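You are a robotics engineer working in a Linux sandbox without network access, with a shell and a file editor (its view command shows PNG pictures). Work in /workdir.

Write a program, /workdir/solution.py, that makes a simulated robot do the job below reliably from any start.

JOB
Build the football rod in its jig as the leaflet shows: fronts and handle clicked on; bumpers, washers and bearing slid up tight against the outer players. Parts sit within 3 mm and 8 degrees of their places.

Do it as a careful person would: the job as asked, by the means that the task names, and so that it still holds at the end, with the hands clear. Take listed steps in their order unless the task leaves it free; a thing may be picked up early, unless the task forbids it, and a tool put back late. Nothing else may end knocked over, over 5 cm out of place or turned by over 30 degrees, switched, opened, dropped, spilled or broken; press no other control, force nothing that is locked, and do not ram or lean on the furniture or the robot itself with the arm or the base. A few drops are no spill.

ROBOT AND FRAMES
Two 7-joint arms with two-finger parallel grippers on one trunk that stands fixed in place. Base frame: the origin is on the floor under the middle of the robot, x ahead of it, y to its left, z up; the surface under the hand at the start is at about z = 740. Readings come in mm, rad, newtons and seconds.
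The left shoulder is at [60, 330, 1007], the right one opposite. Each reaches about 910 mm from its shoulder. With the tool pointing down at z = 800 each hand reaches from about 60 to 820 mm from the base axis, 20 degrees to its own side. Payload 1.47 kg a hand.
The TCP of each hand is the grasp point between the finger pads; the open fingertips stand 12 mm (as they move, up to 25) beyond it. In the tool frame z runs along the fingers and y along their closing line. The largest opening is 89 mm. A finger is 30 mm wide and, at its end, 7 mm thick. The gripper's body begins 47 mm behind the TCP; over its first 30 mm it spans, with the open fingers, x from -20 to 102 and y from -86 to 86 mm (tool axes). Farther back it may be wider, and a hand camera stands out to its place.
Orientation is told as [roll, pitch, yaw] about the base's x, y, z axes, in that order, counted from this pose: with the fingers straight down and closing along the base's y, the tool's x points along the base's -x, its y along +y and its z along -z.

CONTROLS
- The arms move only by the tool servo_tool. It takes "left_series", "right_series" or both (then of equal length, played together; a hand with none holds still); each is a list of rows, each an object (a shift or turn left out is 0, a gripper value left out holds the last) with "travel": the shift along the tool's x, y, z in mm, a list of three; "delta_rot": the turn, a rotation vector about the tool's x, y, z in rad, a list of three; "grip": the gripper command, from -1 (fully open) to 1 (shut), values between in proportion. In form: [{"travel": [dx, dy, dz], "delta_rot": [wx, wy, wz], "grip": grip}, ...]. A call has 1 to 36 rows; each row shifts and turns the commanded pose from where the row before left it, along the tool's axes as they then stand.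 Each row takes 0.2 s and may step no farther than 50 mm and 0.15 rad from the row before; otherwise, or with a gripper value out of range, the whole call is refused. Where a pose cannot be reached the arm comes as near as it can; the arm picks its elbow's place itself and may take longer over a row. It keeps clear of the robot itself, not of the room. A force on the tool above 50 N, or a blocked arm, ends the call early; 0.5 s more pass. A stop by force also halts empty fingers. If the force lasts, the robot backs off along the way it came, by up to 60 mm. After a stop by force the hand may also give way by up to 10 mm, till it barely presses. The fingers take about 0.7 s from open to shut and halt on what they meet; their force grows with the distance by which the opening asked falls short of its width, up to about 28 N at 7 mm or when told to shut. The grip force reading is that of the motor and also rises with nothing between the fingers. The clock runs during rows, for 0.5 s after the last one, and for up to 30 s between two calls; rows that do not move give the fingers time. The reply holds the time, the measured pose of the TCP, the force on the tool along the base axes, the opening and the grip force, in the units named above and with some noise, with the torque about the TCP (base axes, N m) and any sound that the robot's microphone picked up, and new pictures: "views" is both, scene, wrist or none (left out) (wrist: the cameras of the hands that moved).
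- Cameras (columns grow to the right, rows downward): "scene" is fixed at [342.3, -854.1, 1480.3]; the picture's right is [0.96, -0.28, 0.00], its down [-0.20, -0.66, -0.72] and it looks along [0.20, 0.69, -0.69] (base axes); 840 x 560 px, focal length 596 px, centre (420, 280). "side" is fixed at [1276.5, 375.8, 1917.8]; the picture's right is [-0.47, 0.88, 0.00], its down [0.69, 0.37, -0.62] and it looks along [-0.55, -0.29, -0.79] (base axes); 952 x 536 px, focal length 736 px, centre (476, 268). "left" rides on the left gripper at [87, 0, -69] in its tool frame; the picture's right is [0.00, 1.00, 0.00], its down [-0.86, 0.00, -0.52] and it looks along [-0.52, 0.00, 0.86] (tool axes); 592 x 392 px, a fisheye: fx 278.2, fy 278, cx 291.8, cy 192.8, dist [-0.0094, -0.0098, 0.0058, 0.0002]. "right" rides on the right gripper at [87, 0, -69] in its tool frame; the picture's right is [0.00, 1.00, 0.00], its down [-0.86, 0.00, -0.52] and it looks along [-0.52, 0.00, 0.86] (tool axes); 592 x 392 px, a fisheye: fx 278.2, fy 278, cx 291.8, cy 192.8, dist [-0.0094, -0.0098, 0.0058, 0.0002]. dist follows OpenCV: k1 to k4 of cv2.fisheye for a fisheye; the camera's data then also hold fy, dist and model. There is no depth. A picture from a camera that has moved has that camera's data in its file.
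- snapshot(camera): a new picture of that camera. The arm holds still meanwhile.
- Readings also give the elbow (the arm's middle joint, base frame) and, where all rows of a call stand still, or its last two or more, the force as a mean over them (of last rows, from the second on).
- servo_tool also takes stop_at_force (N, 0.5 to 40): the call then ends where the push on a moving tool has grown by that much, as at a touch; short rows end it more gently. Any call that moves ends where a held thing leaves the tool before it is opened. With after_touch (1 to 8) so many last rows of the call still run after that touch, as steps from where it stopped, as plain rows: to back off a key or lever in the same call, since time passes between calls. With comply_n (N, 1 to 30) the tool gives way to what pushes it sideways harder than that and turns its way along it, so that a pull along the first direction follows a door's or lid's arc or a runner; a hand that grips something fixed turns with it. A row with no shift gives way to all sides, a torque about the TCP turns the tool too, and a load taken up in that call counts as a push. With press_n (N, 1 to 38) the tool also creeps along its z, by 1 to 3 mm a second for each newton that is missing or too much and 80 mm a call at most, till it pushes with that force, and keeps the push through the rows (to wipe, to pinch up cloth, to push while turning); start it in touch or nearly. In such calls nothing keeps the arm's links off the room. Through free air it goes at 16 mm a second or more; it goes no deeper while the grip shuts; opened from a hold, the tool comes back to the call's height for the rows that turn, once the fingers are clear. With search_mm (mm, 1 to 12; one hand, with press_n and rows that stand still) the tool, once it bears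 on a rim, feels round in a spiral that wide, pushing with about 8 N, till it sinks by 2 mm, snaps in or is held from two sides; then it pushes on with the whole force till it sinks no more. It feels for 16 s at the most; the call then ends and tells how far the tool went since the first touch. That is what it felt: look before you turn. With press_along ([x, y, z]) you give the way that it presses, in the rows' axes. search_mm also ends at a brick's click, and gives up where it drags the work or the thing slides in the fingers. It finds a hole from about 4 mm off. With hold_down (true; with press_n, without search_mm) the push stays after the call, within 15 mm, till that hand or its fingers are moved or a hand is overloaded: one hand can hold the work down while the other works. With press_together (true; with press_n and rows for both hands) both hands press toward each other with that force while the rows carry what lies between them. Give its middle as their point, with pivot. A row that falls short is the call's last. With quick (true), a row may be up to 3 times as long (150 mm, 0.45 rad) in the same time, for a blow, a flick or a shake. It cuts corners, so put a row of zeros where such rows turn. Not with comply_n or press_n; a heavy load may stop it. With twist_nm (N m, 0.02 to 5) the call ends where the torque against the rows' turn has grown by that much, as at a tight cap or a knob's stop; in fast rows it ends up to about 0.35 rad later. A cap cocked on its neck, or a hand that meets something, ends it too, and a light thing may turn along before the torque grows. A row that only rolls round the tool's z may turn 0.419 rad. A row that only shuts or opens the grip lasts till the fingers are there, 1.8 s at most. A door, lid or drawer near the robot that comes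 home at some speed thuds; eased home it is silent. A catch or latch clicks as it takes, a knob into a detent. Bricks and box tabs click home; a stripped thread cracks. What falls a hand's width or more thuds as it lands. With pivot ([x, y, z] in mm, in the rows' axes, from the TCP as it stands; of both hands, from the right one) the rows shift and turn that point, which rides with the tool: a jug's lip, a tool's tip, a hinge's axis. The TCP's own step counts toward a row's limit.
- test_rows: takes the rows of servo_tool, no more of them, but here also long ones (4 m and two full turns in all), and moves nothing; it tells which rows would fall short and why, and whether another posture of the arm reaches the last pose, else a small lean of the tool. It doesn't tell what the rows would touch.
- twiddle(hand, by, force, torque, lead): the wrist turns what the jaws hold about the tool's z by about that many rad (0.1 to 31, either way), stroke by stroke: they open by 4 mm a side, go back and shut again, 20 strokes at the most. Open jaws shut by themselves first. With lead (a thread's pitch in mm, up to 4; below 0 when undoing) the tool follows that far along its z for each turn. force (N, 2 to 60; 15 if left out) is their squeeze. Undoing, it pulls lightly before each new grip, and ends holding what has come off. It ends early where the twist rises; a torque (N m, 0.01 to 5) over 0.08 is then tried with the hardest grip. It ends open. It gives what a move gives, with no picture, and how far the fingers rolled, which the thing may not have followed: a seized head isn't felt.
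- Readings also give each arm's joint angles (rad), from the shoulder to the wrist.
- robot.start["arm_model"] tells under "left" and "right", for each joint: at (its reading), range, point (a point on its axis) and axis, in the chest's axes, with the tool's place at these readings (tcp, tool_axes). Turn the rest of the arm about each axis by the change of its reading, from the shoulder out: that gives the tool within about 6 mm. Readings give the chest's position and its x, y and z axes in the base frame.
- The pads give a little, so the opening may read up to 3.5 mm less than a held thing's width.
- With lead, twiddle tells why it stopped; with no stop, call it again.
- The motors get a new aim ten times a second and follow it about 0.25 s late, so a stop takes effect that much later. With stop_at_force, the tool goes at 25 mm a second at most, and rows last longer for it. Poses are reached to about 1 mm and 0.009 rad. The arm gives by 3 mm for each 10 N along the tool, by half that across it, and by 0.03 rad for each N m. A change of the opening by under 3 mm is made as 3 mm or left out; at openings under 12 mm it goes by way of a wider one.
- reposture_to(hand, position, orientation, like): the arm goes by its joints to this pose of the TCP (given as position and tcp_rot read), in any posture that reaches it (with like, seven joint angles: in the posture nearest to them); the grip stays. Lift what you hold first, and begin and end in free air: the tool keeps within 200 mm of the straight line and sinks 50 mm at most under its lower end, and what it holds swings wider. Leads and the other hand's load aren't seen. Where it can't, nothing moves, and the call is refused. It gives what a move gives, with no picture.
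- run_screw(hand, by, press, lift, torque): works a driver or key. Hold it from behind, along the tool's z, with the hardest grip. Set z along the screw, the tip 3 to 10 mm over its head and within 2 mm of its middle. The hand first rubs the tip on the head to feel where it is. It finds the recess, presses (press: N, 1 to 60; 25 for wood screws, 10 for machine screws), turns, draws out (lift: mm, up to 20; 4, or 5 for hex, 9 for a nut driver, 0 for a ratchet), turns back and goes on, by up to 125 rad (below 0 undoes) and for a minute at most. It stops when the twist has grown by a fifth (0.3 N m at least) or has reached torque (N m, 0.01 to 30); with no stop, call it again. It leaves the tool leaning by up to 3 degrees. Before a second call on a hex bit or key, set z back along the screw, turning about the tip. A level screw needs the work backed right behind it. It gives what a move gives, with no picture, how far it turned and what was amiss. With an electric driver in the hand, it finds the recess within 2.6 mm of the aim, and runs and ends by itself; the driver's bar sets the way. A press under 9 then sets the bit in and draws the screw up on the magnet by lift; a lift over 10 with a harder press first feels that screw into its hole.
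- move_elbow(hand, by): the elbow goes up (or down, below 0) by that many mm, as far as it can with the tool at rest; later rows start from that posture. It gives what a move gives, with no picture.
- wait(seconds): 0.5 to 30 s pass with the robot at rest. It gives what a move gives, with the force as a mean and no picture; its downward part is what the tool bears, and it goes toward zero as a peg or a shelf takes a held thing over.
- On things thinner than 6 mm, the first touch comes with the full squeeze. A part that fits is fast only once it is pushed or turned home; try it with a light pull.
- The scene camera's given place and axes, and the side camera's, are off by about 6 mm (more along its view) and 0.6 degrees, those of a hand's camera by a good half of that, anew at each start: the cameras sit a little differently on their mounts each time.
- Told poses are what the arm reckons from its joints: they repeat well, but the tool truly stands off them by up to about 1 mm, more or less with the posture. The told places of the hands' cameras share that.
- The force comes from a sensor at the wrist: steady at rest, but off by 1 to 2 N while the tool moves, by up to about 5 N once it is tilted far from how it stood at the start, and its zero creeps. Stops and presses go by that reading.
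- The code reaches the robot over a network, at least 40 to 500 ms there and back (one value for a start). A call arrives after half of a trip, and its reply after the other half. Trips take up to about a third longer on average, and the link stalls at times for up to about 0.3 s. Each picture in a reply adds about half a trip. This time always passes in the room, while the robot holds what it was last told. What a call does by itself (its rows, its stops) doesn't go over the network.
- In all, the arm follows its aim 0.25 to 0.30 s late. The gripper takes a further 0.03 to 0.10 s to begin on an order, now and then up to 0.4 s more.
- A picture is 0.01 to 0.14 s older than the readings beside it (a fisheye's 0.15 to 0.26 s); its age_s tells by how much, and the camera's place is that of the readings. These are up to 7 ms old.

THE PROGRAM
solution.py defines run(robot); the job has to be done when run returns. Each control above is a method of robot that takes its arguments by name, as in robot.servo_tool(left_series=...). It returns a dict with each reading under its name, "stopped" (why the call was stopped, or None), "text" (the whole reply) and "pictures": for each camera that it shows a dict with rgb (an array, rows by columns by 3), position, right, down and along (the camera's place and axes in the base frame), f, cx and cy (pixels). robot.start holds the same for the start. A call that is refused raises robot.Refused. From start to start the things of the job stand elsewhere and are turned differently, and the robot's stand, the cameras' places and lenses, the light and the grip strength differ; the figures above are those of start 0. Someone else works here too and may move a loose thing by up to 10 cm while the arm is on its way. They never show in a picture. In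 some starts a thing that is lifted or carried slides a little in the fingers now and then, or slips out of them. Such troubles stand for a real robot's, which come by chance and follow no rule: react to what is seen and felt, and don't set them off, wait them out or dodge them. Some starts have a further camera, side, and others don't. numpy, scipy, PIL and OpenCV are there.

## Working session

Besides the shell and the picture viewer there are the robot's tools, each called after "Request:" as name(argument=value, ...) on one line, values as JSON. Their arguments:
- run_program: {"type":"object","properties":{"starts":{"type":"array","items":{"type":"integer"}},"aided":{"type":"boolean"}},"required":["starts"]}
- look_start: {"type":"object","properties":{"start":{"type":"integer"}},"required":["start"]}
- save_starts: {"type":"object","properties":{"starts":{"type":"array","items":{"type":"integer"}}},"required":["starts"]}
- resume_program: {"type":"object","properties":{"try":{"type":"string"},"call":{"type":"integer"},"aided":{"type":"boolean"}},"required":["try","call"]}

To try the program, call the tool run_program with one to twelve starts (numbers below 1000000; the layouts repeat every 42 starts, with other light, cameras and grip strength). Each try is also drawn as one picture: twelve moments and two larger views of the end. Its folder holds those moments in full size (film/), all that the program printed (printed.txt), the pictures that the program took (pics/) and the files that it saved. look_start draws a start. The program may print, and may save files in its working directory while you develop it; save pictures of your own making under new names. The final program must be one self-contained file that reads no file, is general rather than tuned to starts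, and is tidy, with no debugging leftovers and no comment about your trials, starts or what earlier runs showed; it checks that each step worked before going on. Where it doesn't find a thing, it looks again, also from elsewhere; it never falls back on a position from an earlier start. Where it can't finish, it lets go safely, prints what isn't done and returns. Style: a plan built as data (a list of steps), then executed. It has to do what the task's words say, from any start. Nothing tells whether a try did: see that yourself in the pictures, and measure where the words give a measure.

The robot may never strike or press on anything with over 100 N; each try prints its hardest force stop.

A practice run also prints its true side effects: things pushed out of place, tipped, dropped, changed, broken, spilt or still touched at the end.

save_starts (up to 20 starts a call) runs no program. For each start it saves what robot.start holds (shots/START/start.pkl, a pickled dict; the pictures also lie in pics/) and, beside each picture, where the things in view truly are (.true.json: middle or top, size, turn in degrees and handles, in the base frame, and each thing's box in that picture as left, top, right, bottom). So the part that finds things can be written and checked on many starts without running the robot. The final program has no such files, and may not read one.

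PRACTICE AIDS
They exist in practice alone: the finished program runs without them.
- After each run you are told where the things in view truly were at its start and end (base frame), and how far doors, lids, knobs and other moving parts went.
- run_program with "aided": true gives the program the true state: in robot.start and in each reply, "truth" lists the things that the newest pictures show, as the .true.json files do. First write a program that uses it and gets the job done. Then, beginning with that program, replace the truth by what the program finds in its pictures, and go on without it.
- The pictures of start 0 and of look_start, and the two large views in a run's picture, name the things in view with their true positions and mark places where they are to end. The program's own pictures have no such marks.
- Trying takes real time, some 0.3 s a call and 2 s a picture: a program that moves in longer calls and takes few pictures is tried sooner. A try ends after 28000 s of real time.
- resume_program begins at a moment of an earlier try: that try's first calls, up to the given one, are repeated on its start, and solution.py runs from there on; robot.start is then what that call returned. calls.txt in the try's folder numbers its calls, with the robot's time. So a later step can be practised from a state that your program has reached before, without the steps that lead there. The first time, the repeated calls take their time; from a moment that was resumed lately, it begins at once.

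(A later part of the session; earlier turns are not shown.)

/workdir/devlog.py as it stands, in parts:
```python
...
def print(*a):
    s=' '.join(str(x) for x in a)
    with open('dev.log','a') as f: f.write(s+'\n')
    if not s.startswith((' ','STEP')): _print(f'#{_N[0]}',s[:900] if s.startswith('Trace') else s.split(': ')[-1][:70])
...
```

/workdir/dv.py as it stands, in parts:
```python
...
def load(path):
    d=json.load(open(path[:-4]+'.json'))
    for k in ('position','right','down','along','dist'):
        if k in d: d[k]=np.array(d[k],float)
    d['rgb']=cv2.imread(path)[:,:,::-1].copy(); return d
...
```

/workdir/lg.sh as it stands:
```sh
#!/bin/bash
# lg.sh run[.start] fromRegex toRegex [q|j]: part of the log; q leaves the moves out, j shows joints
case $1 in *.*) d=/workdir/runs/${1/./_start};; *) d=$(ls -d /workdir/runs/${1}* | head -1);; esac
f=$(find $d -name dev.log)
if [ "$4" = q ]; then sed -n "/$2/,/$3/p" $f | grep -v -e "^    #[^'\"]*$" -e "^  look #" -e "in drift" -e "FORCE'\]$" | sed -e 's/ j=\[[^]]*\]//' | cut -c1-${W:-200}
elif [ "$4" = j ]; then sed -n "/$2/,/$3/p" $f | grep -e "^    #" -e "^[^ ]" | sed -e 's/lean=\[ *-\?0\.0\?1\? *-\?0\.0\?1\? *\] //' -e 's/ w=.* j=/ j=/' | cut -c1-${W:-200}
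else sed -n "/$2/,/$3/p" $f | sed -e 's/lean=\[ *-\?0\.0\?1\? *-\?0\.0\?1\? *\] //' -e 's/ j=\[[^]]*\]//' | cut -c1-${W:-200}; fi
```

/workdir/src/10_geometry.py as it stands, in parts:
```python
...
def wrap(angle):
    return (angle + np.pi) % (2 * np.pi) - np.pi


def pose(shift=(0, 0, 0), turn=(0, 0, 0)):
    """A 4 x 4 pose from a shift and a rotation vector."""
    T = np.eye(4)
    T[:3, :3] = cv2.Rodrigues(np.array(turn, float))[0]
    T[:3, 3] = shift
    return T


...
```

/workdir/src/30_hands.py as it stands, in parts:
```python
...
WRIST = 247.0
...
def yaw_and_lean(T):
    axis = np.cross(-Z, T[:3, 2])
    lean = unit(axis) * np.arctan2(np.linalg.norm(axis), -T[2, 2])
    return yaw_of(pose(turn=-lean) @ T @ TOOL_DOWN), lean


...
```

```bash
cd /workdir && W=215 ./lg.sh 038.172 "STEP 15" "STEP 17" j > /dev/null; sed -n '/STEP 15/,/STEP 17/p' runs/038_start172/dev.log | grep -v -e "^  look #" -e "fit rack" -e "fit rest" -e candidates -e "fit washer in refit" -e "w=\(59\|60\)\." -e "fit rod" | sed -e 's/ g=[0-9.]*//' | cut -c1-205 | head -120
```

```text
STEP 15 practise after call 423 t=839 cpu=1
  plan_grasp: right washer [402. -33.] cost 3.35 tool [ -0. -23.  13.] [ 0.5 -0.   0. ] yaw 1.6 open 46.0 (1s)
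    #425 swing left p=[330. 481. 980.] j=[-0.5, -0.6, -0.0, 2.5, -0.0, 1.2, -2.1]
    #427 swing right p=[ 267. -266.  980.] j=[0.3, -1.0, 0.0, 2.7, -0.0, 1.4, -0.7]
    #428 853s r n=11  p=[375.0 -78.0 788.5] yaw=-2.10 lean=[ 0.93 -0.54] w=46.4 F=[0.4 0.7 -0.1] j=[2.1 -1.4 -2.1 2.9 -0.0 -0.9 -1.6] 
    #430 856s r n=6 saf p=[394.7 -44.8 775.0] yaw=-2.10 lean=[ 0.93 -0.53] w=46.4 F=[0.1 0.3 -0.3] j=[2.3 -1.5 -2.1 2.8 -0.0 -0.9 -1.6] 
    #431 856s r n=1  p=[395.1 -45.0 770.5] yaw=-2.10 lean=[ 0.93 -0.54] w=46.4 F=[0.6 0.2 0.0] j=[2.3 -1.5 -2.1 2.8 -0.0 -0.9 -1.6] 
    #432 857s r n=1  p=[394.6 -45.9 769.6] yaw=-2.10 lean=[ 0.93 -0.54] w=46.4 F=[0.8 0.9 0.3] j=[2.3 -1.5 -2.1 2.8 -0.0 -0.9 -1.6] 
    #433 860s r n=9 saf p=[394.8 -46.3 764.3] yaw=-2.10 lean=[ 0.93 -0.54] w=46.4 F=[0.9 0.7 0.6] j=[2.3 -1.5 -2.1 2.8 -0.0 -0.9 -1.6] ['stopped in row 9 (right hand): FORCE']
    #434 861s r n=1  p=[394.9 -46.1 765.1] yaw=-2.10 lean=[ 0.93 -0.54] w=31.7 F=[1.3 0.3 2.7] j=[2.3 -1.5 -2.1 2.8 -0.0 -0.9 -1.6] 
    #435 866s r n=33  p=[414.1 -15.4 795.7] yaw=-0.64 lean=[ 0.29 -0.51] w=31.7 F=[0.6 0.5 -0.2] j=[3.1 -0.7 -2.0 2.5 1.2 -0.8 -3.1] ['right hand out of reach, approached as far as the arm can: row 21 (row
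    #436 ease_arm right p=[414. -16. 796.] j=[3.1, -0.7, -2.0, 2.5, 1.2, -0.8, -3.1]
    #437 868s r n=13  p=[394.1 -27.4 793.9] yaw=-0.57 lean=[ 0.27 -0.51] w=31.7 F=[0.6 0.8 0.0] j=[3.1 -0.7 -2.0 2.5 1.2 -0.9 -3.1] ['right hand out of reach, approached as far as the arm can: row 4 (row 4
    #438 ease_arm right p=[394. -27. 794.] j=[3.1, -0.7, -2.0, 2.5, 1.2, -0.9, -3.1]
    #439 870s r n=10  p=[394.3 -28.7 793.8] yaw=-0.56 lean=[ 0.28 -0.51] w=31.7 F=[0.3 0.8 0.0] j=[3.1 -0.7 -2.0 2.5 1.2 -0.8 -3.1] ['right hand out of reach, approached as far as the arm can: row 1 (row 1
    #441 872s r n=5  p=[398.0 -25.9 800.8] yaw=-0.57 lean=[ 0.28 -0.52] w=31.7 F=[-0.2 1.0 -0.1] j=[3.1 -0.6 -2.0 2.5 1.2 -0.8 -3.1] ['right hand out of reach, approached as far as the arm can: row 1 (row 
    #441 ease_arm right p=[398. -26. 801.] j=[3.1, -0.6, -2.0, 2.5, 1.2, -0.8, -3.1]
practise: the washer could not be carried on (out of reach)
    #442 873s r n=11  p=[394.0 -25.9 795.2] yaw=-0.55 lean=[ 0.28 -0.52] w=31.7 F=[0.2 0.8 -0.2] j=[3.1 -0.7 -2.0 2.5 1.2 -0.9 -3.1] ['right hand out of reach, approached as far as the arm can: row 2 (row 
    #444 875s r n=5  p=[397.4 -24.3 801.7] yaw=-0.56 lean=[ 0.29 -0.52] w=31.7 F=[0.3 1.1 0.1] j=[3.1 -0.6 -2.0 2.5 1.2 -0.8 -3.1] ['right hand out of reach, approached as far as the arm can: row 1 (row 1:
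    #444 ease_arm right p=[397. -24. 802.] j=[3.1, -0.6, -2.0, 2.5, 1.2, -0.8, -3.1]
    #445 876s r n=11  p=[394.9 -26.0 795.0] yaw=-0.54 lean=[ 0.29 -0.52] w=31.7 F=[0.1 0.4 0.1] j=[3.1 -0.7 -2.0 2.5 1.1 -0.9 -3.1] ['right hand out of reach, approached as far as the arm can: row 2 (row 2
    #447 878s r n=5  p=[398.5 -24.2 802.2] yaw=-0.54 lean=[ 0.29 -0.52] w=31.7 F=[0.0 0.8 0.0] j=[3.1 -0.6 -2.0 2.5 1.2 -0.8 -3.1] ['right hand out of reach, approached as far as the arm can: row 1 (row 1:
    #447 ease_arm right p=[398. -24. 802.] j=[3.1, -0.6, -2.0, 2.5, 1.2, -0.8, -3.1]
    #448 879s r n=11  p=[399.5 -25.8 793.6] yaw=-0.53 lean=[ 0.29 -0.52] w=31.7 F=[0.3 0.7 -0.2] j=[3.1 -0.7 -2.0 2.5 1.1 -0.8 -3.1] ['right hand out of reach, approached as far as the arm can: row 2 (row 
    #449 ease_arm right p=[400. -26. 794.] j=[3.1, -0.7, -2.0, 2.5, 1.1, -0.8, -3.1]
    #450 882s r n=25 saf p=[399.7 -25.5 775.1] yaw=-0.53 lean=[ 0.29 -0.52] w=31.7 F=[0.0 0.5 1.2] j=[3.1 -0.8 -2.0 2.5 1.0 -0.9 -3.1] ['stopped in row 6 (right hand): FORCE']
    #451 883s r n=1  p=[399.8 -25.5 775.6] yaw=-0.53 lean=[ 0.29 -0.52] w=43.2 F=[0.8 1.0 1.4] j=[3.1 -0.8 -2.0 2.5 1.1 -0.9 -3.1] 
    #452 884s r n=3  p=[376.8 -38.7 811.8] yaw=-0.53 lean=[ 0.29 -0.52] w=43.2 F=[0.4 0.9 0.1] j=[3.0 -0.6 -1.8 2.6 1.2 -0.9 -3.1] 
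  plan_grasp: right washer [422. -27.] cost 0.21 tool [ 0. -3. 20.] [ 0. -0.  0.] yaw -1.6 open 46.0
    #453 887s r n=4  p=[377.8 -37.9 978.9] yaw=-0.53 lean=[ 0.29 -0.52] w=43.2 F=[0.1 0.8 -0.1] j=[2.9 0.8 -2.1 2.6 1.0 0.6 -2.5] 
    #454 swing right p=[466. -43. 980.] j=[0.6, 0.1, 0.0, 1.9, 0.0, 1.2, -2.2]
    #455 893s r n=4  p=[433.8 -31.6 822.7] yaw=-0.36 lean=[0.05 0.14] w=46.4 F=[0.1 0.9 -0.1] j=[0.6 0.3 0.1 2.1 0.1 0.8 -2.2] 
  examine: washer at [439.5 -30.4 742. ] x[ 1.   -0.03  0.  ] y[ 0. -0. -1.]  (5s)
practise: the washer is not where it was
  plan_grasp: right washer [439. -30.] cost 3.16 tool [  0. -26.  -4.] [ 1.3 -0.   0. ] yaw -1.6 open 46.0 (1s)
    #463 927s r n=36  p=[433.7 -29.5 851.3] yaw=-0.35 lean=[ 0.11 -0.2 ] w=46.4 F=[0.4 1.0 0.0] j=[0.5 0.1 0.2 2.4 -0.1 0.5 -2.0] 
    #464 929s r n=8  p=[433.0 -34.5 812.3] yaw=0.52 lean=[ 0.13 -0.24] w=46.4 F=[0.5 1.1 -0.1] j=[0.4 0.2 0.2 2.4 -0.3 0.3 -2.8] 
    #466 932s r n=5 saf p=[441.9 -28.7 776.5] yaw=0.52 lean=[ 0.14 -0.24] w=46.4 F=[0.0 0.9 -0.2] j=[0.5 0.3 0.1 2.4 -0.3 0.2 -2.7] 
    #467 932s r n=1  p=[442.0 -28.7 772.1] yaw=0.53 lean=[ 0.14 -0.24] w=46.4 F=[0.4 0.9 0.1] j=[0.5 0.3 0.1 2.4 -0.3 0.2 -2.7] 
    #468 935s r n=9 saf p=[441.9 -28.9 766.4] yaw=0.52 lean=[ 0.14 -0.24] w=46.4 F=[0.0 0.9 0.2] j=[0.6 0.3 0.1 2.4 -0.4 0.2 -2.7] ['stopped in row 9 (right hand): FORCE']
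    #469 936s r n=1  p=[442.7 -28.4 768.1] yaw=0.52 lean=[ 0.14 -0.24] w=32.0 F=[0.1 0.6 3.0] j=[0.6 0.3 0.1 2.4 -0.4 0.2 -2.7] 
    #470 939s r n=11  p=[407.1 -32.2 786.4] yaw=-0.00 lean=[-0.   -0.27] w=32.0 F=[0.5 0.7 -0.5] j=[0.8 0.2 -0.1 2.4 -0.5 0.3 -1.9] 
    #471 940s r n=1  p=[407.2 -32.3 780.1] yaw=-0.00 lean=[-0.   -0.27] w=32.0 F=[0.1 0.8 -0.1] j=[0.8 0.2 -0.1 2.4 -0.5 0.3 -1.9] 
    #472 942s r n=8 saf p=[407.6 -32.3 768.2] yaw=-0.00 lean=[-0.   -0.27] w=32.0 F=[0.6 0.6 0.2] j=[0.8 0.3 -0.1 2.4 -0.6 0.3 -1.9] ['stopped in row 8 (right hand): FORCE']
  lower: high -0.0
    #473 943s r n=1  p=[407.6 -32.3 768.1] yaw=-0.00 lean=[-0.   -0.27] w=40.9 F=[0.6 0.6 -0.1] j=[0.8 0.3 -0.1 2.4 -0.6 0.3 -1.9] 
    #474 945s r n=3  p=[394.9 -33.2 811.2] yaw=-0.00 lean=[-0.   -0.27] w=40.9 F=[0.2 0.8 -0.1] j=[0.8 0.1 -0.1 2.5 -0.5 0.4 -2.0] 
  examine: washer at [404.1 -33.5 742. ] x[1.   0.03 0.  ] y[ 0. -0. -1.]  (3s)
  relay: True (12s)
RESULT flat
  plan_grasp: right washer [404. -34.] cost 3.15 tool [  0. -26.  -4.] [ 1.3 -0.   0. ] yaw -1.6 open 46.0 (1s)
    #481 977s r n=36  p=[398.1 -31.5 852.1] yaw=-0.35 lean=[ 0.11 -0.2 ] w=45.5 F=[0.2 1.0 0.2] j=[0.6 -0.0 0.1 2.5 -0.1 0.4 -2.0] 
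    #482 979s r n=8  p=[396.8 -37.5 811.3] yaw=0.52 lean=[ 0.14 -0.23] w=45.5 F=[0.3 0.7 0.0] j=[0.6 0.1 0.1 2.6 -0.2 0.2 -2.7] 
    #484 982s r n=5 saf p=[406.5 -31.7 776.3] yaw=0.52 lean=[ 0.14 -0.23] w=45.5 F=[0.2 0.6 -0.6] j=[0.7 0.2 0.0 2.5 -0.3 0.1 -2.7] 
    #485 983s r n=1  p=[406.8 -31.4 772.4] yaw=0.52 lean=[ 0.14 -0.24] w=45.5 F=[0.1 0.7 -0.1] j=[0.7 0.2 0.0 2.5 -0.3 0.1 -2.7] 
    #486 985s r n=9 saf p=[406.2 -31.6 766.8] yaw=0.52 lean=[ 0.14 -0.24] w=45.5 F=[0.1 1.0 0.1] j=[0.7 0.3 -0.0 2.5 -0.3 0.1 -2.6] ['stopped in row 8 (right hand): FORCE']
    #487 987s r n=1  p=[407.4 -30.9 767.9] yaw=0.52 lean=[ 0.14 -0.24] w=32.0 F=[1.4 1.5 2.7] j=[0.7 0.3 -0.0 2.5 -0.3 0.1 -2.6] 
    #488 989s r n=9  p=[407.8 -32.8 785.9] yaw=0.00 lean=[ 0.   -0.28] w=32.0 F=[0.4 0.6 -0.5] j=[0.9 0.2 -0.2 2.4 -0.5 0.3 -1.9] 
    #489 990s r n=1  p=[408.0 -32.2 780.5] yaw=0.00 lean=[ 0.   -0.28] w=32.0 F=[0.3 0.9 0.0] j=[0.9 0.2 -0.2 2.4 -0.5 0.3 -1.9] 
    #490 991s r n=1  p=[406.1 -32.4 779.1] yaw=-0.00 lean=[-0.   -0.28] w=32.0 F=[0.2 0.9 0.1] j=[0.9 0.2 -0.2 2.4 -0.5 0.3 -1.9] 
    #491 992s r n=1  p=[407.0 -33.1 780.3] yaw=-0.00 lean=[-0.   -0.28] w=32.0 F=[0.4 0.5 -0.2] j=[0.9 0.2 -0.2 2.4 -0.5 0.3 -1.9] 
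    #492 994s r n=8 saf p=[407.9 -32.4 768.1] yaw=-0.00 lean=[-0.   -0.28] w=32.0 F=[0.3 0.7 0.3] j=[0.9 0.3 -0.2 2.4 -0.5 0.3 -1.9] ['stopped in row 7 (right hand): FORCE']
  lower: high 0.1
    #493 995s r n=1  p=[407.8 -32.5 768.0] yaw=-0.00 lean=[-0.   -0.28] w=40.9 F=[0.2 0.6 0.1] j=[0.9 0.3 -0.2 2.4 -0.5 0.3 -1.9] 
    #494 996s r n=3  p=[394.7 -33.2 811.0] yaw=-0.00 lean=[-0.   -0.28] w=40.9 F=[0.5 0.5 -0.5] j=[0.9 0.1 -0.1 2.5 -0.5 0.4 -2.0] 
  examine: washer at [404.3 -32.2 742.1] x[ 1.   -0.05  0.  ] y[ 0. -0. -1.]  (3s)
  relay: True (12s)
RESULT flat
  plan_grasp: right washer [404. -32.] cost 3.37 tool [ -0. -23.  13.] [ 0.5 -0.   0. ] yaw 1.6 open 46.0 (2s)
    #501 1022s r n=23  p=[352.1 -46.1 786.7] yaw=-2.88 lean=[ 0.28 -1.03] w=45.5 F=[0.8 0.8 -0.3] j=[0.9 0.2 0.1 2.8 -2.2 0.9 2.9] 
    #503 1025s r n=6 saf p=[391.7 -35.7 773.2] yaw=-2.88 lean=[ 0.28 -1.03] w=45.5 F=[0.4 1.1 -0.1] j=[0.9 0.3 0.0 2.6 -2.3 0.9 3.0] 
    #504 1026s r n=1  p=[391.6 -35.4 770.3] yaw=-2.88 lean=[ 0.28 -1.03] w=45.5 F=[0.4 1.0 -0.1] j=[0.9 0.3 0.0 2.6 -2.3 0.9 3.0] 
    #505 1026s r n=1  p=[390.8 -36.4 769.2] yaw=-2.88 lean=[ 0.28 -1.03] w=45.5 F=[0.7 1.0 0.0] j=[0.9 0.3 0.0 2.6 -2.3 0.9 3.0] 
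    #506 1027s r n=1  p=[390.8 -36.5 769.3] yaw=-2.88 lean=[ 0.28 -1.03] w=45.5 F=[0.7 1.0 0.0] j=[0.9 0.3 0.0 2.6 -2.3 0.9 3.0] 
    #507 1028s r n=1  p=[391.5 -35.7 769.3] yaw=-2.88 lean=[ 0.28 -1.03] w=45.5 F=[0.6 1.2 -0.2] j=[0.9 0.3 0.0 2.6 -2.3 0.9 3.0] 
    #508 1030s r n=9 saf p=[390.4 -35.0 764.3] yaw=-2.88 lean=[ 0.28 -1.03] w=45.5 F=[0.6 1.3 0.1] j=[0.9 0.3 0.1 2.6 -2.3 0.9 3.0] ['stopped in row 8 (right hand): FORCE']
    #509 1032s r n=1  p=[390.8 -35.6 764.9] yaw=-2.88 lean=[ 0.28 -1.04] w=30.8 F=[0.1 0.4 2.9] j=[0.9 0.3 0.1 2.6 -2.3 0.9 3.0] 
    #510 1040s r n=35  p=[379.7 -32.4 787.3] yaw=-0.00 lean=[-0.01 -0.49] w=30.8 F=[0.2 1.2 -0.3] j=[0.9 0.2 -0.1 2.5 -1.2 0.4 -1.2] 
    #511 1041s r n=1  p=[379.7 -32.6 781.0] yaw=-0.00 lean=[-0.  -0.5] w=30.8 F=[0.4 0.9 0.0] j=[0.9 0.2 -0.1 2.5 -1.3 0.3 -1.1] 
    #512 1042s r n=1  p=[379.7 -32.7 781.1] yaw=-0.00 lean=[-0.  -0.5] w=30.8 F=[0.5 0.8 0.0] j=[0.9 0.2 -0.1 2.5 -1.3 0.3 -1.1] 
    #513 1042s r n=1  p=[378.6 -32.1 782.1] yaw=-0.00 lean=[-0.  -0.5] w=30.8 F=[0.3 0.4 -0.3] j=[0.9 0.2 -0.1 2.5 -1.3 0.3 -1.1] 
    #514 1043s r n=1  p=[379.6 -32.8 781.0] yaw=-0.01 lean=[-0.  -0.5] w=30.8 F=[0.4 0.6 0.0] j=[0.9 0.2 -0.1 2.5 -1.3 0.3 -1.1] 
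    #515 1046s r n=8 saf p=[379.1 -33.2 769.1] yaw=-0.01 lean=[-0.  -0.5] w=30.8 F=[0.2 0.7 0.1] j=[0.9 0.2 -0.1 2.5 -1.4 0.3 -1.1] ['stopped in row 7 (right hand): FORCE']
  lower: high -0.3
    #516 1046s r n=1  p=[379.1 -33.2 769.0] yaw=-0.00 lean=[-0.  -0.5] w=40.0 F=[0.2 0.9 -0.2] j=[0.9 0.2 -0.1 2.5 -1.4 0.3 -1.1] 
    #517 1048s r n=3  p=[357.3 -32.8 809.0] yaw=-0.00 lean=[-0.  -0.5] w=40.0 F=[0.5 1.1 -0.2] j=[0.9 0.0 -0.1 2.6 -1.2 0.4 -1.2] 
  examine: washer at [402.  -33.6 755.7] x[0.   1.   0.02] y[-1.  0. -0.]  (3s)
  relay: True (7s)
RESULT upright
  plan_grasp: right washer [402. -34.] cost 0.65 tool [  0. -12.  16.] [ 0.5 -0.   0. ] yaw -1.6 open 46.0
    #524 1069s r n=18  p=[368.3 -33.3 810.4] yaw=3.14 lean=[-0.01 -0.5 ] w=46.1 F=[0.2 0.7 -0.2] j=[0.9 0.1 -0.0 2.6 -1.1 0.4 1.9] 
    #526 1071s r n=1  p=[370.6 -33.6 806.8] yaw=-3.13 lean=[ 0.  -0.5] w=46.1 F=[0.1 0.8 -0.1] j=[0.9 0.1 -0.1 2.6 -1.2 0.4 1.9] 
    #527 1071s r n=1  p=[370.3 -33.9 806.6] yaw=-3.13 lean=[ 0.  -0.5] w=46.1 F=[0.2 0.8 -0.2] j=[0.9 0.1 -0.1 2.6 -1.2 0.4 1.9] 
    #528 1074s r n=5 saf p=[389.4 -34.3 771.0] yaw=-3.13 lean=[ 0.  -0.5] w=46.1 F=[0.4 0.6 -0.2] j=[0.8 0.2 -0.1 2.5 -1.4 0.3 2.1] 
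    #529 1076s r n=1  p=[389.3 -34.3 771.0] yaw=-3.13 lean=[ 0.  -0.5] w=30.8 F=[0.2 0.5 -0.2] j=[0.8 0.2 -0.1 2.5 -1.4 0.3 2.1] 
    #530 1080s r n=20  p=[470.4 10.1 796.1] yaw=-2.85 lean=[-0.06  0.2 ] w=30.8 F=[0.2 1.1 0.2] j=[0.5 0.6 0.2 1.8 -0.1 1.0 0.4] 
    #531 1081s r n=1  p=[470.3 10.2 796.2] yaw=-2.85 lean=[-0.06  0.19] w=40.0 F=[0.2 1.1 0.2] j=[0.5 0.6 0.2 1.8 -0.1 1.0 0.4] 
    #532 1083s r n=3  p=[478.5 12.5 841.0] yaw=-2.85 lean=[-0.06  0.19] w=40.0 F=[0.3 0.8 -0.3] j=[0.5 0.5 0.2 1.7 -0.0 1.1 0.4] 
  examine: washer at [485.6  15.2 742.1] x[ 1.   -0.03  0.  ] y[ 0. -0. -1.]  (5s)
  relay: False (35s)
RESULT flat
  relay: False (36s)
RESULT flat
  relay: False (35s)
RESULT flat
  relay: False (35s)
RESULT flat
  relay: False (36s)
RESULT flat
  relay: False (37s)
RESULT flat
STEP 16 slide the right washer on after call 538 t=1092 cpu=263
  relay: False (35s)
    #540 swing right p=[ 330. -480.  980.] j=[-0.5, -0.6, -0.0, 2.5, -0.0, 1.2, -2.1]
    #542 swing left p=[409. 191. 980.] j=[0.6, -0.3, -0.2, 2.3, -0.1, 1.1, -0.7]
    #543 1135s l n=8  p=[473.0 46.5 808.5] yaw=1.98 lean=[-0.64 -0.28] w=0.0 F=[-0.3 -0.2 -0.3] j=[0.9 0.2 -0.3 2.4 1.8 0.4 -2.2] 
    #544 1138s l n=6 saf p=[483.4 18.8 774.7] yaw=1.98 lean=[-0.64 -0.28] w=0.0 F=[-0.7 -0.5 -0.2] j=[0.9 0.4 -0.3 2.3 1.9 0.4 -2.3] 
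    #545 1138s l n=1  p=[483.8 19.8 774.6] yaw=1.98 lean=[-0.64 -0.28] w=0.0 F=[-0.8 -0.2 0.1] j=[0.9 0.4 -0.3 2.3 1.9 0.5 -2.3] 
    #546 1139s l n=1  p=[483.8 19.7 774.6] yaw=1.98 lean=[-0.64 -0.28] w=0.0 F=[-0.9 -0.2 0.0] j=[0.9 0.4 -0.3 2.3 1.9 0.5 -2.3] 
```

```bash
cd /workdir && cat kin.py | head -60; python - <<'EOF'
import pickle,numpy as np
np.set_printoptions(suppress=True,precision=3)
s=pickle.load(open('/workdir/shots/0/start.pkl','rb'))
for k,v in s['arm_model']['right'].items(): print(k,np.array(v).round(3).tolist())
print(s['arm_model']['left']['range'])
EOF
sed -n '/STEP 16/,/STEP 17/p' runs/038_start172/dev.log | grep -e plan_grasp -e "examine: " -e "rake:" -e "relay:" -e "reach" -e "^[a-z]" | cut -c1-160
```

```text
from dv2 import *
S=pickle.load(open('/workdir/shots/4/start.pkl','rb'))
class Arm:
    def __init__(s,name):
        m=S['arm_model'][name];s.at=np.array(m['at']);s.ax=np.array(m['axis']);s.pt=np.array(m['point'])+S['chest position'];s.rng=np.array(m['range'])
        s.T0=pose(np.add(m['tcp'],S['chest position']));s.T0[:3,:3]=Rotation.from_matrix(np.array(m['tool_axes']).T).as_matrix()
    def fk(s,q):
        T=np.eye(4);A=[];P=[]
        for a,p,d in zip(s.ax,s.pt,q-s.at):
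            A.append(T[:3,:3]@a);P.append(apply(T,p));T=T@pose(p,a*d)@pose(-p)
        T=T@s.T0;A=np.array(A);P=np.array(P)
        return T,np.vstack([np.cross(A,T[:3,3]-P).T,A.T]),P
    def ik(s,q,G,W=np.ones(7)):
        q=q.copy()
        for _ in range(8):
            T,J,P=s.fk(q);e=np.r_[G[:3,3]-T[:3,3],turn_of(G@inverse(T))]
            if np.abs(e[:3]).max()<.05 and np.abs(e[3:]).max()<1e-3: break
            sc=np.r_[[1e-3]*3,[1]*3];Js=J*sc[:,None]*W
            q+=W*(Js.T@np.linalg.solve(Js@Js.T+1e-5*np.eye(6),e*sc))
        return q
if __name__=='__main__':
    np.set_printoptions(suppress=True,precision=2,linewidth=150)
    from rv import Run
    R=Run('018.4');b=R.bench(3);L=R.p['joints'];last={}
    for n,name,T,q,el in L[:60]:
        h=getattr(b.rig,name);a=Arm(name);q=np.array(q)
        if name in last and distance(last[name][0],T)+100*angle_between(last[name][0],T)>60:
            T0,q0=last[name];qq=q0.copy();off=inverse(T0)@a.fk(q0)[0]
            for G in h.line(T0,h.wound_yaw(T0),T,20)[0]: qq=a.ik(qq,G@off)
            print(n,name,q0,'->',q,'sim',qq,el)
        last[name]=(T,q)
at [1.116, -0.517, -0.44, 2.105, -0.213, 1.513, -2.401]
range [[-3.054, 3.054], [-2.025, 2.059], [-3.054, 3.054], [-0.052, 3.159], [-3.054, 3.054], [-1.658, 3.107], [-3.054, 3.054]]
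point [[60.0, -330.0, 0.0], [60.0, -330.0, 0.0], [-3.5, -460.0, 254.8], [34.7, -432.7, 278.2], [301.3, -211.1, 334.0], [301.3, -211.1, 334.0], [357.4, -159.8, 236.9]]
axis [[0.0, 0.0, 1.0], [-0.899, 0.439, 0.0], [-0.217, -0.444, 0.87], [-0.651, 0.73, 0.21], [0.737, 0.674, -0.058], [-0.675, 0.738, -0.0], [-0.0, -0.001, -1.0]]
  relay: False (35s)
  examine: washer at [452.2  90.9 742.1] x[ 1.   -0.05  0.  ] y[ 0. -0. -1.]  (4s)
  rake: True (5s)
  plan_grasp: left washer [452.  91.] cost 3.37 tool [ -0. -23.  13.] [ 0.5 -0.   0. ] yaw 1.6 open 46.0 (1s)
  examine: washer at [401.9 -23.6 755.7] x[ 0.03 -1.   -0.05] y[1.   0.03 0.  ]  (2s)
  relay: True (7s)
  plan_grasp: right washer [402. -24.] cost 0.19 tool [ 0. -3. 20.] [ 0. -0.  0.] yaw -1.6 open 46.0Traceback (most recent call last):
  File "<stdin>", line 4, in <module>
numpy._core._exceptions._UFuncOutputCastingError: Cannot cast ufunc 'multiply' output from dtype('float64') to dtype('bool') with casting rule 'same_kind'
```

```bash
cd /workdir && cat > m80.py <<'EOF'
from dv2 import *
rows=[]
for f in glob.glob('/workdir/runs/0[23]*/dev.pkl'):
    try: J=pickle.load(open(f,'rb'))['joints']
    except Exception: continue
    for n,name,T,q,el in J:
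        side=1 if name=='left' else -1;sh=np.array([60,330*side,1007.]);axis=T[:3,2];yaw,lean=yaw_and_lean(T)
        out=T[:3,3]-WRIST*axis-sh;al=out@axis;st=np.hypot(al,np.sqrt(out@out-al**2)-76);be=np.arctan2(out[1],out[0])
        pitch=np.arctan2(out[2],np.hypot(*out[:2]))-np.arccos(np.clip((351**2-297**2+st**2)/(702*st),-1,1))
        fo=np.array([np.cos(pitch)*np.cos(be),np.cos(pitch)*np.sin(be),np.sin(pitch)])@pose(turn=lean)[:3,:3]
        c=wrap(np.arctan2(fo[1],fo[0])-be)
        rows.append((np.linalg.norm(lean),abs(q[2]),q[5],wrap(side*(yaw-be)-np.pi-q[6]),wrap(side*(yaw-be-c)-np.pi-q[6]),c,st))
R=np.array(rows);print(len(R))
for lo,hi in ((0,.1),(.1,.35),(.35,.6),(.6,1),(1,1.5)):
  for tw in (.3,.8):
    m=(R[:,0]>=lo)&(R[:,0]<hi)&(R[:,1]<tw)&(R[:,2]>0)
    print(lo,hi,tw,m.sum(),'old',np.percentile(abs(R[m,3]),[50,95,99.5]).round(2),'new',np.percentile(abs(R[m,4]),[50,95,99.5]).round(2),'corr',np.percentile(abs(R[m,5]),[50,95,99.5]).round(2))
print('j6<0:',(R[:,2]<0).sum(),np.percentile(abs(R[R[:,2]<0,5]),[5,25,50,75]).round(2))
EOF
python m80.py
```

```text
43025
0 0.1 0.3 25587 old [0.02 0.1  0.13] new [0.02 0.1  0.13] corr [0.   0.01 0.01]
0 0.1 0.8 33137 old [0.04 0.22 0.34] new [0.04 0.23 0.34] corr [0.   0.01 0.01]
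0.1 0.35 0.3 5442 old [0.12 0.35 0.52] new [0.03 0.16 0.23] corr [0.08 0.24 0.34]
0.1 0.35 0.8 6965 old [0.14 0.42 0.65] new [0.05 0.25 0.4 ] corr [0.08 0.26 0.34]
0.35 0.6 0.3 811 old [0.18 0.48 1.1 ] new [0.02 0.19 0.48] corr [0.17 0.33 0.84]
0.35 0.6 0.8 1074 old [0.22 0.57 1.07] new [0.03 0.24 0.38] corr [0.22 0.51 0.84]
0.6 1 0.3 253 old [0.37 1.93 2.25] new [0.03 0.29 0.49] corr [0.35 1.55 2.09]
0.6 1 0.8 459 old [0.37 1.57 2.27] new [0.03 0.28 0.51] corr [0.35 1.45 2.22]
1 1.5 0.3 57 old [0.23 2.41 2.41] new [0.07 0.1  0.11] corr [0.2  2.51 2.51]
1 1.5 0.8 210 old [0.16 2.13 2.41] new [0.07 0.2  0.23] corr [0.23 2.16 2.51]
j6<0: 305 [0.01 0.04 0.06 0.13]
```

```bash
cd /workdir && wc -l src/*.py && cat src/30_hands.py
```

```text
   172 src/10_geometry.py
   122 src/15_things.py
   309 src/20_vision.py
   235 src/30_hands.py
   461 src/40_bench.py
   390 src/50_grasps.py
   518 src/60_steps.py
    72 src/70_plan.py
  2279 total


# ---------------------------------------------------------------- the hands

OPEN = 88.8
SPAN = 636.0
FOLDED = 260.0
WRIST = 247.0
CAMERA = np.array([87.0, 0.0, -69.0])


class Trouble(Exception):
    """A step went otherwise than planned."""


def tip_length(width):
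    """How far the fingertips stand beyond the TCP at an opening."""
    return np.sqrt(55.0 ** 2 - (width / 2 - 9.0) ** 2) - 29.9


def finger_boxes(width):
    """The fingers, their links and the palm, in the tool's frame."""
    half, tip = width / 2, tip_length(width)
    parts = [((-15, 15), (half, half + 7), (tip - 10, tip)), ((-15, 15), (half, half + 12), (tip - 45, tip - 10)),
             ((-16, 16), (half - 2, half + 24), (tip - 60, tip - 45)),
             ((-18, 18), (0, half + 45), (tip - 105, tip - 60))]
    return np.array([box(xs, side * np.array(ys), zs) for xs, ys, zs in parts for side in (-1, 1)])


@lru_cache(64)
def gripper_boxes(width):
    body = [box((-20, 102), (-50, 50), (-77, -47)), box((-45, 110), (-52, 52), (-140, -77)),
            box((-60, 60), (-60, 60), (-300, -140))]
    return np.concatenate([finger_boxes(width), body])


def tool_pose(position, yaw, lean=(0, 0, 0)):
    """Fingers down, turned by yaw and then leant by a rotation vector of the base frame."""
    return pose(position, lean) @ pose(turn=(0, 0, yaw)) @ TOOL_DOWN


def yaw_and_lean(T):
    axis = np.cross(-Z, T[:3, 2])
    lean = unit(axis) * np.arctan2(np.linalg.norm(axis), -T[2, 2])
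    return yaw_of(pose(turn=-lean) @ T @ TOOL_DOWN), lean


class Hand:
    """One arm with its gripper and camera. load is the thing it holds, held that thing's pose in the tool's frame."""

    def __init__(self, rig, name):
        self.rig, self.name = rig, name
        self.side = 1 if name == "left" else -1
        self.shoulder = np.add(rig.reading["chest position"], rig.reading["arm_model"][name]["point"][0])
        self.mount, self.balance = np.eye(4), white_balance(rig.reading["pictures"][name])
        self.load, self.held = None, None
        self.aim = self.tool
        self.yaw = self.wound_yaw(self.aim)

    @property
    def tool(self):
        turn = Rotation.from_euler("xyz", self.rig.reading[self.name + "_tcp_rot"]).as_rotvec()
        return pose(self.rig.reading[self.name + "_position"], turn) @ TOOL_DOWN

    @property
    def width(self):
        return self.rig.reading[self.name + "_width"]

    @property
    def shut(self):
        return self.width < 2

    @property
    def grip_force(self):
        return self.rig.reading[self.name + "_grip_force"]

    @property
    def lost_load(self):
        """Whether the fingers have nothing to press on. Rubber is held too softly to tell by the force."""
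        return self.shut or (self.grip_force < 3 and self.load.kind is not BUMPER)

    @property
    def force(self):
        return np.array(self.rig.reading[self.name + "_wrist_force"], float)

    @property
    def twist(self):
        """How far the upper arm is rolled from the posture with the elbow up. Rows let it drift."""
        return abs(self.rig.reading[self.name + "_joint angles"][2])

    def posture(self, position, axis, yaw):
        """How far the wrist is from the shoulder (up to 648 mm) and the last joint from its stop (0 to 2 pi)."""
        out = position - WRIST * axis - self.shoulder
        along = out @ axis
        aside = np.sqrt(np.maximum(np.sum(out ** 2, -1) - along ** 2, 0))
        return np.hypot(along, aside - 76), self.side * (yaw - np.arctan2(out[..., 1], out[..., 0]))

    def wound_yaw(self, T):
        """The yaw of a tool pose, counted the way round that the last joint allows."""
        yaw = yaw_and_lean(T)[0]
        return yaw - self.side * 2 * np.pi * np.floor((self.posture(T[:3, 3], T[:3, 2], yaw)[1] + 0.3) / (2 * np.pi))

    def stretch(self, T):
        return self.posture(T[:3, 3], T[:3, 2], 0)[0]

    def reaches(self, T, span=SPAN):
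        stretch, turn = self.posture(T[:3, 3], T[:3, 2], self.wound_yaw(T))
        from_other_arm = np.linalg.norm(T[:2, 3] - self.shoulder[:2] * (1, -1))
        return 165 < stretch < span and 0.12 < turn < 2 * np.pi - 0.45 and from_other_arm > 280

    def drawn_in(self, T):
        """The tool pose, moved level toward the shoulder if it is out of reach."""
        return shifted(T, 1.2 * max(self.stretch(T) - SPAN - 4, 0) * unit((self.shoulder - T[:3, 3]) * (1, 1, 0)))

    def boxes(self, width):
        """The gripper at an opening, with its load, in the tool's frame."""
        gripper = gripper_boxes(round(width))
        return np.concatenate([gripper, self.held @ self.load.kind.boxes]) if self.load else gripper

    def line(self, start, yaw, goal, step, count=None):
        """Poses from start to goal, turning the way that the wrist allows, and the yaw at the end."""
        lean, (end_yaw, end_lean) = yaw_and_lean(start)[1], yaw_and_lean(goal)
        turn = wrap(end_yaw - yaw)
        if abs(turn) > 0.35:
            turn = self.wound_yaw(goal) - yaw
        swing = np.hypot(turn, np.linalg.norm(end_lean - lean)) + 0.4 * min(abs(turn), np.linalg.norm(end_lean - lean))
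        count = count or int(max(distance(start, goal) / step, swing / 0.13)) + 1
        shift, tilt = goal[:3, 3] - start[:3, 3], end_lean - lean
        poses = [tool_pose(start[:3, 3] + shift * s, yaw + turn * s, lean + tilt * s)
                 for s in np.arange(1, count + 1) / count]
        return poses, yaw + turn

    def move(self, *goals, step=45.0, width=None, **options):
        return self.rig.move({self: goals}, step, width, **options)

    def settle(self, goal, tolerance=0.5):
        return self.rig.settle({self: goal}, tolerance)

    def swing(self, goal):
        """Goes by the joints to a pose high in the air with the fingers down, and ends with the elbow up."""
        robot, out, yaw = self.rig.robot, goal[:3, 3] - self.shoulder, self.wound_yaw(goal)
        like = [-self.side * np.arctan2(out[1], out[0]), 0, 0, 2, 0, 1.2, self.posture(goal[:3, 3], -Z, yaw)[1] - np.pi]
        with suppress(robot.Refused):
            self.rig.reading.update(robot.reposture_to(
                hand=self.name, position=goal[:3, 3].tolist(), orientation=[0, 0, float(wrap(yaw))],
                like=[float(angle) for angle in like]))
            self.aim, self.yaw = self.tool, self.wound_yaw(self.tool)

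    def ease_arm(self):
        """Helps an arm that has fallen short of its goal: the elbow goes up, and a folded arm also out."""
        with suppress(self.rig.robot.Refused):
            self.rig.reading.update(self.rig.robot.move_elbow(hand=self.name, by=150))
        if self.stretch(self.tool) < FOLDED:
            self.move(shifted(self.aim, 70 * Z + 55 * unit((self.tool[:3, 3] - self.shoulder) * (1, 1, 0))), step=20)

    def grip(self, width):
        self.rig.grip([self], width)
        return self.width

    def view(self, picture):
        return View(picture, self.balance, self.mount, self.tool @ finger_boxes(self.width))

    def look(self):
        time.sleep(0.25)  # a picture is that much older than its readings
        self.rig.reading.update(self.rig.robot.snapshot(camera=self.name))
        return self.view(self.rig.reading["pictures"][self.name])


class Rig:
    """The robot with its latest readings."""

    def __init__(self, robot):
        self.robot, self.reading = robot, dict(robot.start)
        self.left, self.right = Hand(self, "left"), Hand(self, "right")
        self.hands = (self.left, self.right)
        self.snaps = 0

    def send(self, series, **options):
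        reply = self.robot.servo_tool(**{hand.name + "_series": rows for hand, rows in series.items()}, **options)
        self.reading.update(reply)
        self.snaps += any(line.startswith("heard") and "snap" in line for line in reply["text"].splitlines())
        for hand in self.hands:
            if hand.load:
                hand.load.pose = hand.tool @ hand.held
        return reply["stopped"] or ("out of reach" if "out of reach" in reply["text"] else None)

    def grip(self, hands, width):
        self.send({hand: [{"grip": float(np.clip(1 - 2 * width / OPEN, -1, 1))}] for hand in hands})

    def move(self, goals, step=45.0, width=None, **options):
        """Moves one hand or both through their goal poses. Returns why it was stopped, or None."""
        paths = {hand: [hand.aim] for hand in goals}
        yaws = {hand: hand.yaw for hand in goals}
        for leg in zip(*goals.values()):
            count = max(len(hand.line(paths[hand][-1], yaws[hand], goal, step)[0]) for hand, goal in zip(goals, leg))
            for hand, goal in zip(goals, leg):
                poses, yaws[hand] = hand.line(paths[hand][-1], yaws[hand], goal, step, count)
                paths[hand] += poses
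        length = len(next(iter(paths.values())))
        for first in range(0, length - 1, 36):
            series = {}
            for hand, path in paths.items():
                steps = [inverse(a) @ b for a, b in zip(path[first:first + 36], path[first + 1:])]
                series[hand] = [{"travel": T[:3, 3].tolist(), "delta_rot": turn_of(T).tolist()} for T in steps]
                if width is not None:
                    series[hand][0]["grip"] = float(np.clip(1 - 2 * width / OPEN, -1, 1))
            stopped = self.send(series, **options)
            for hand, path in paths.items():
                self.track(hand, path[first:first + 37], stopped or "press_n" in options)
            if stopped:
                return stopped
        return None

    @staticmethod
    def track(hand, path, cut_short):
        """Keeps up with where the arm is commanded to be, which its readings scatter round."""
        reached = min(range(len(path)), key=lambda i: np.linalg.norm((path[i] - hand.tool) * (100, 100, 100, 1)))
        for T in path[1:reached + 1] + [hand.tool]:
            hand.yaw += wrap(yaw_and_lean(T)[0] - hand.yaw)
        off = inverse(path[-1]) @ hand.tool
        loaded = np.linalg.norm(hand.force) > 4
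        share = 1.0 if cut_short or (np.linalg.norm(off[:3, 3]) > 2.5 and not loaded) else 0.0 if loaded else 0.3
        hand.aim = path[-1] @ pose(share * off[:3, 3], share * turn_of(off))

    def settle(self, goals, tolerance=0.5):
        """Moves to the goals and trims the positions until the readings agree with them."""
        stopped = self.move({hand: [goal] for hand, goal in goals.items()}, 25.0)
        for _ in range(3):
            offs = {hand: goal[:3, 3] - hand.tool[:3, 3] for hand, goal in goals.items()}
            trims = {hand: [shifted(hand.aim, 0.6 * off)] for hand, off in offs.items()
                     if np.linalg.norm(off) > tolerance}
            if stopped or not trims:
                break
            stopped = self.move(trims)
        return stopped
```

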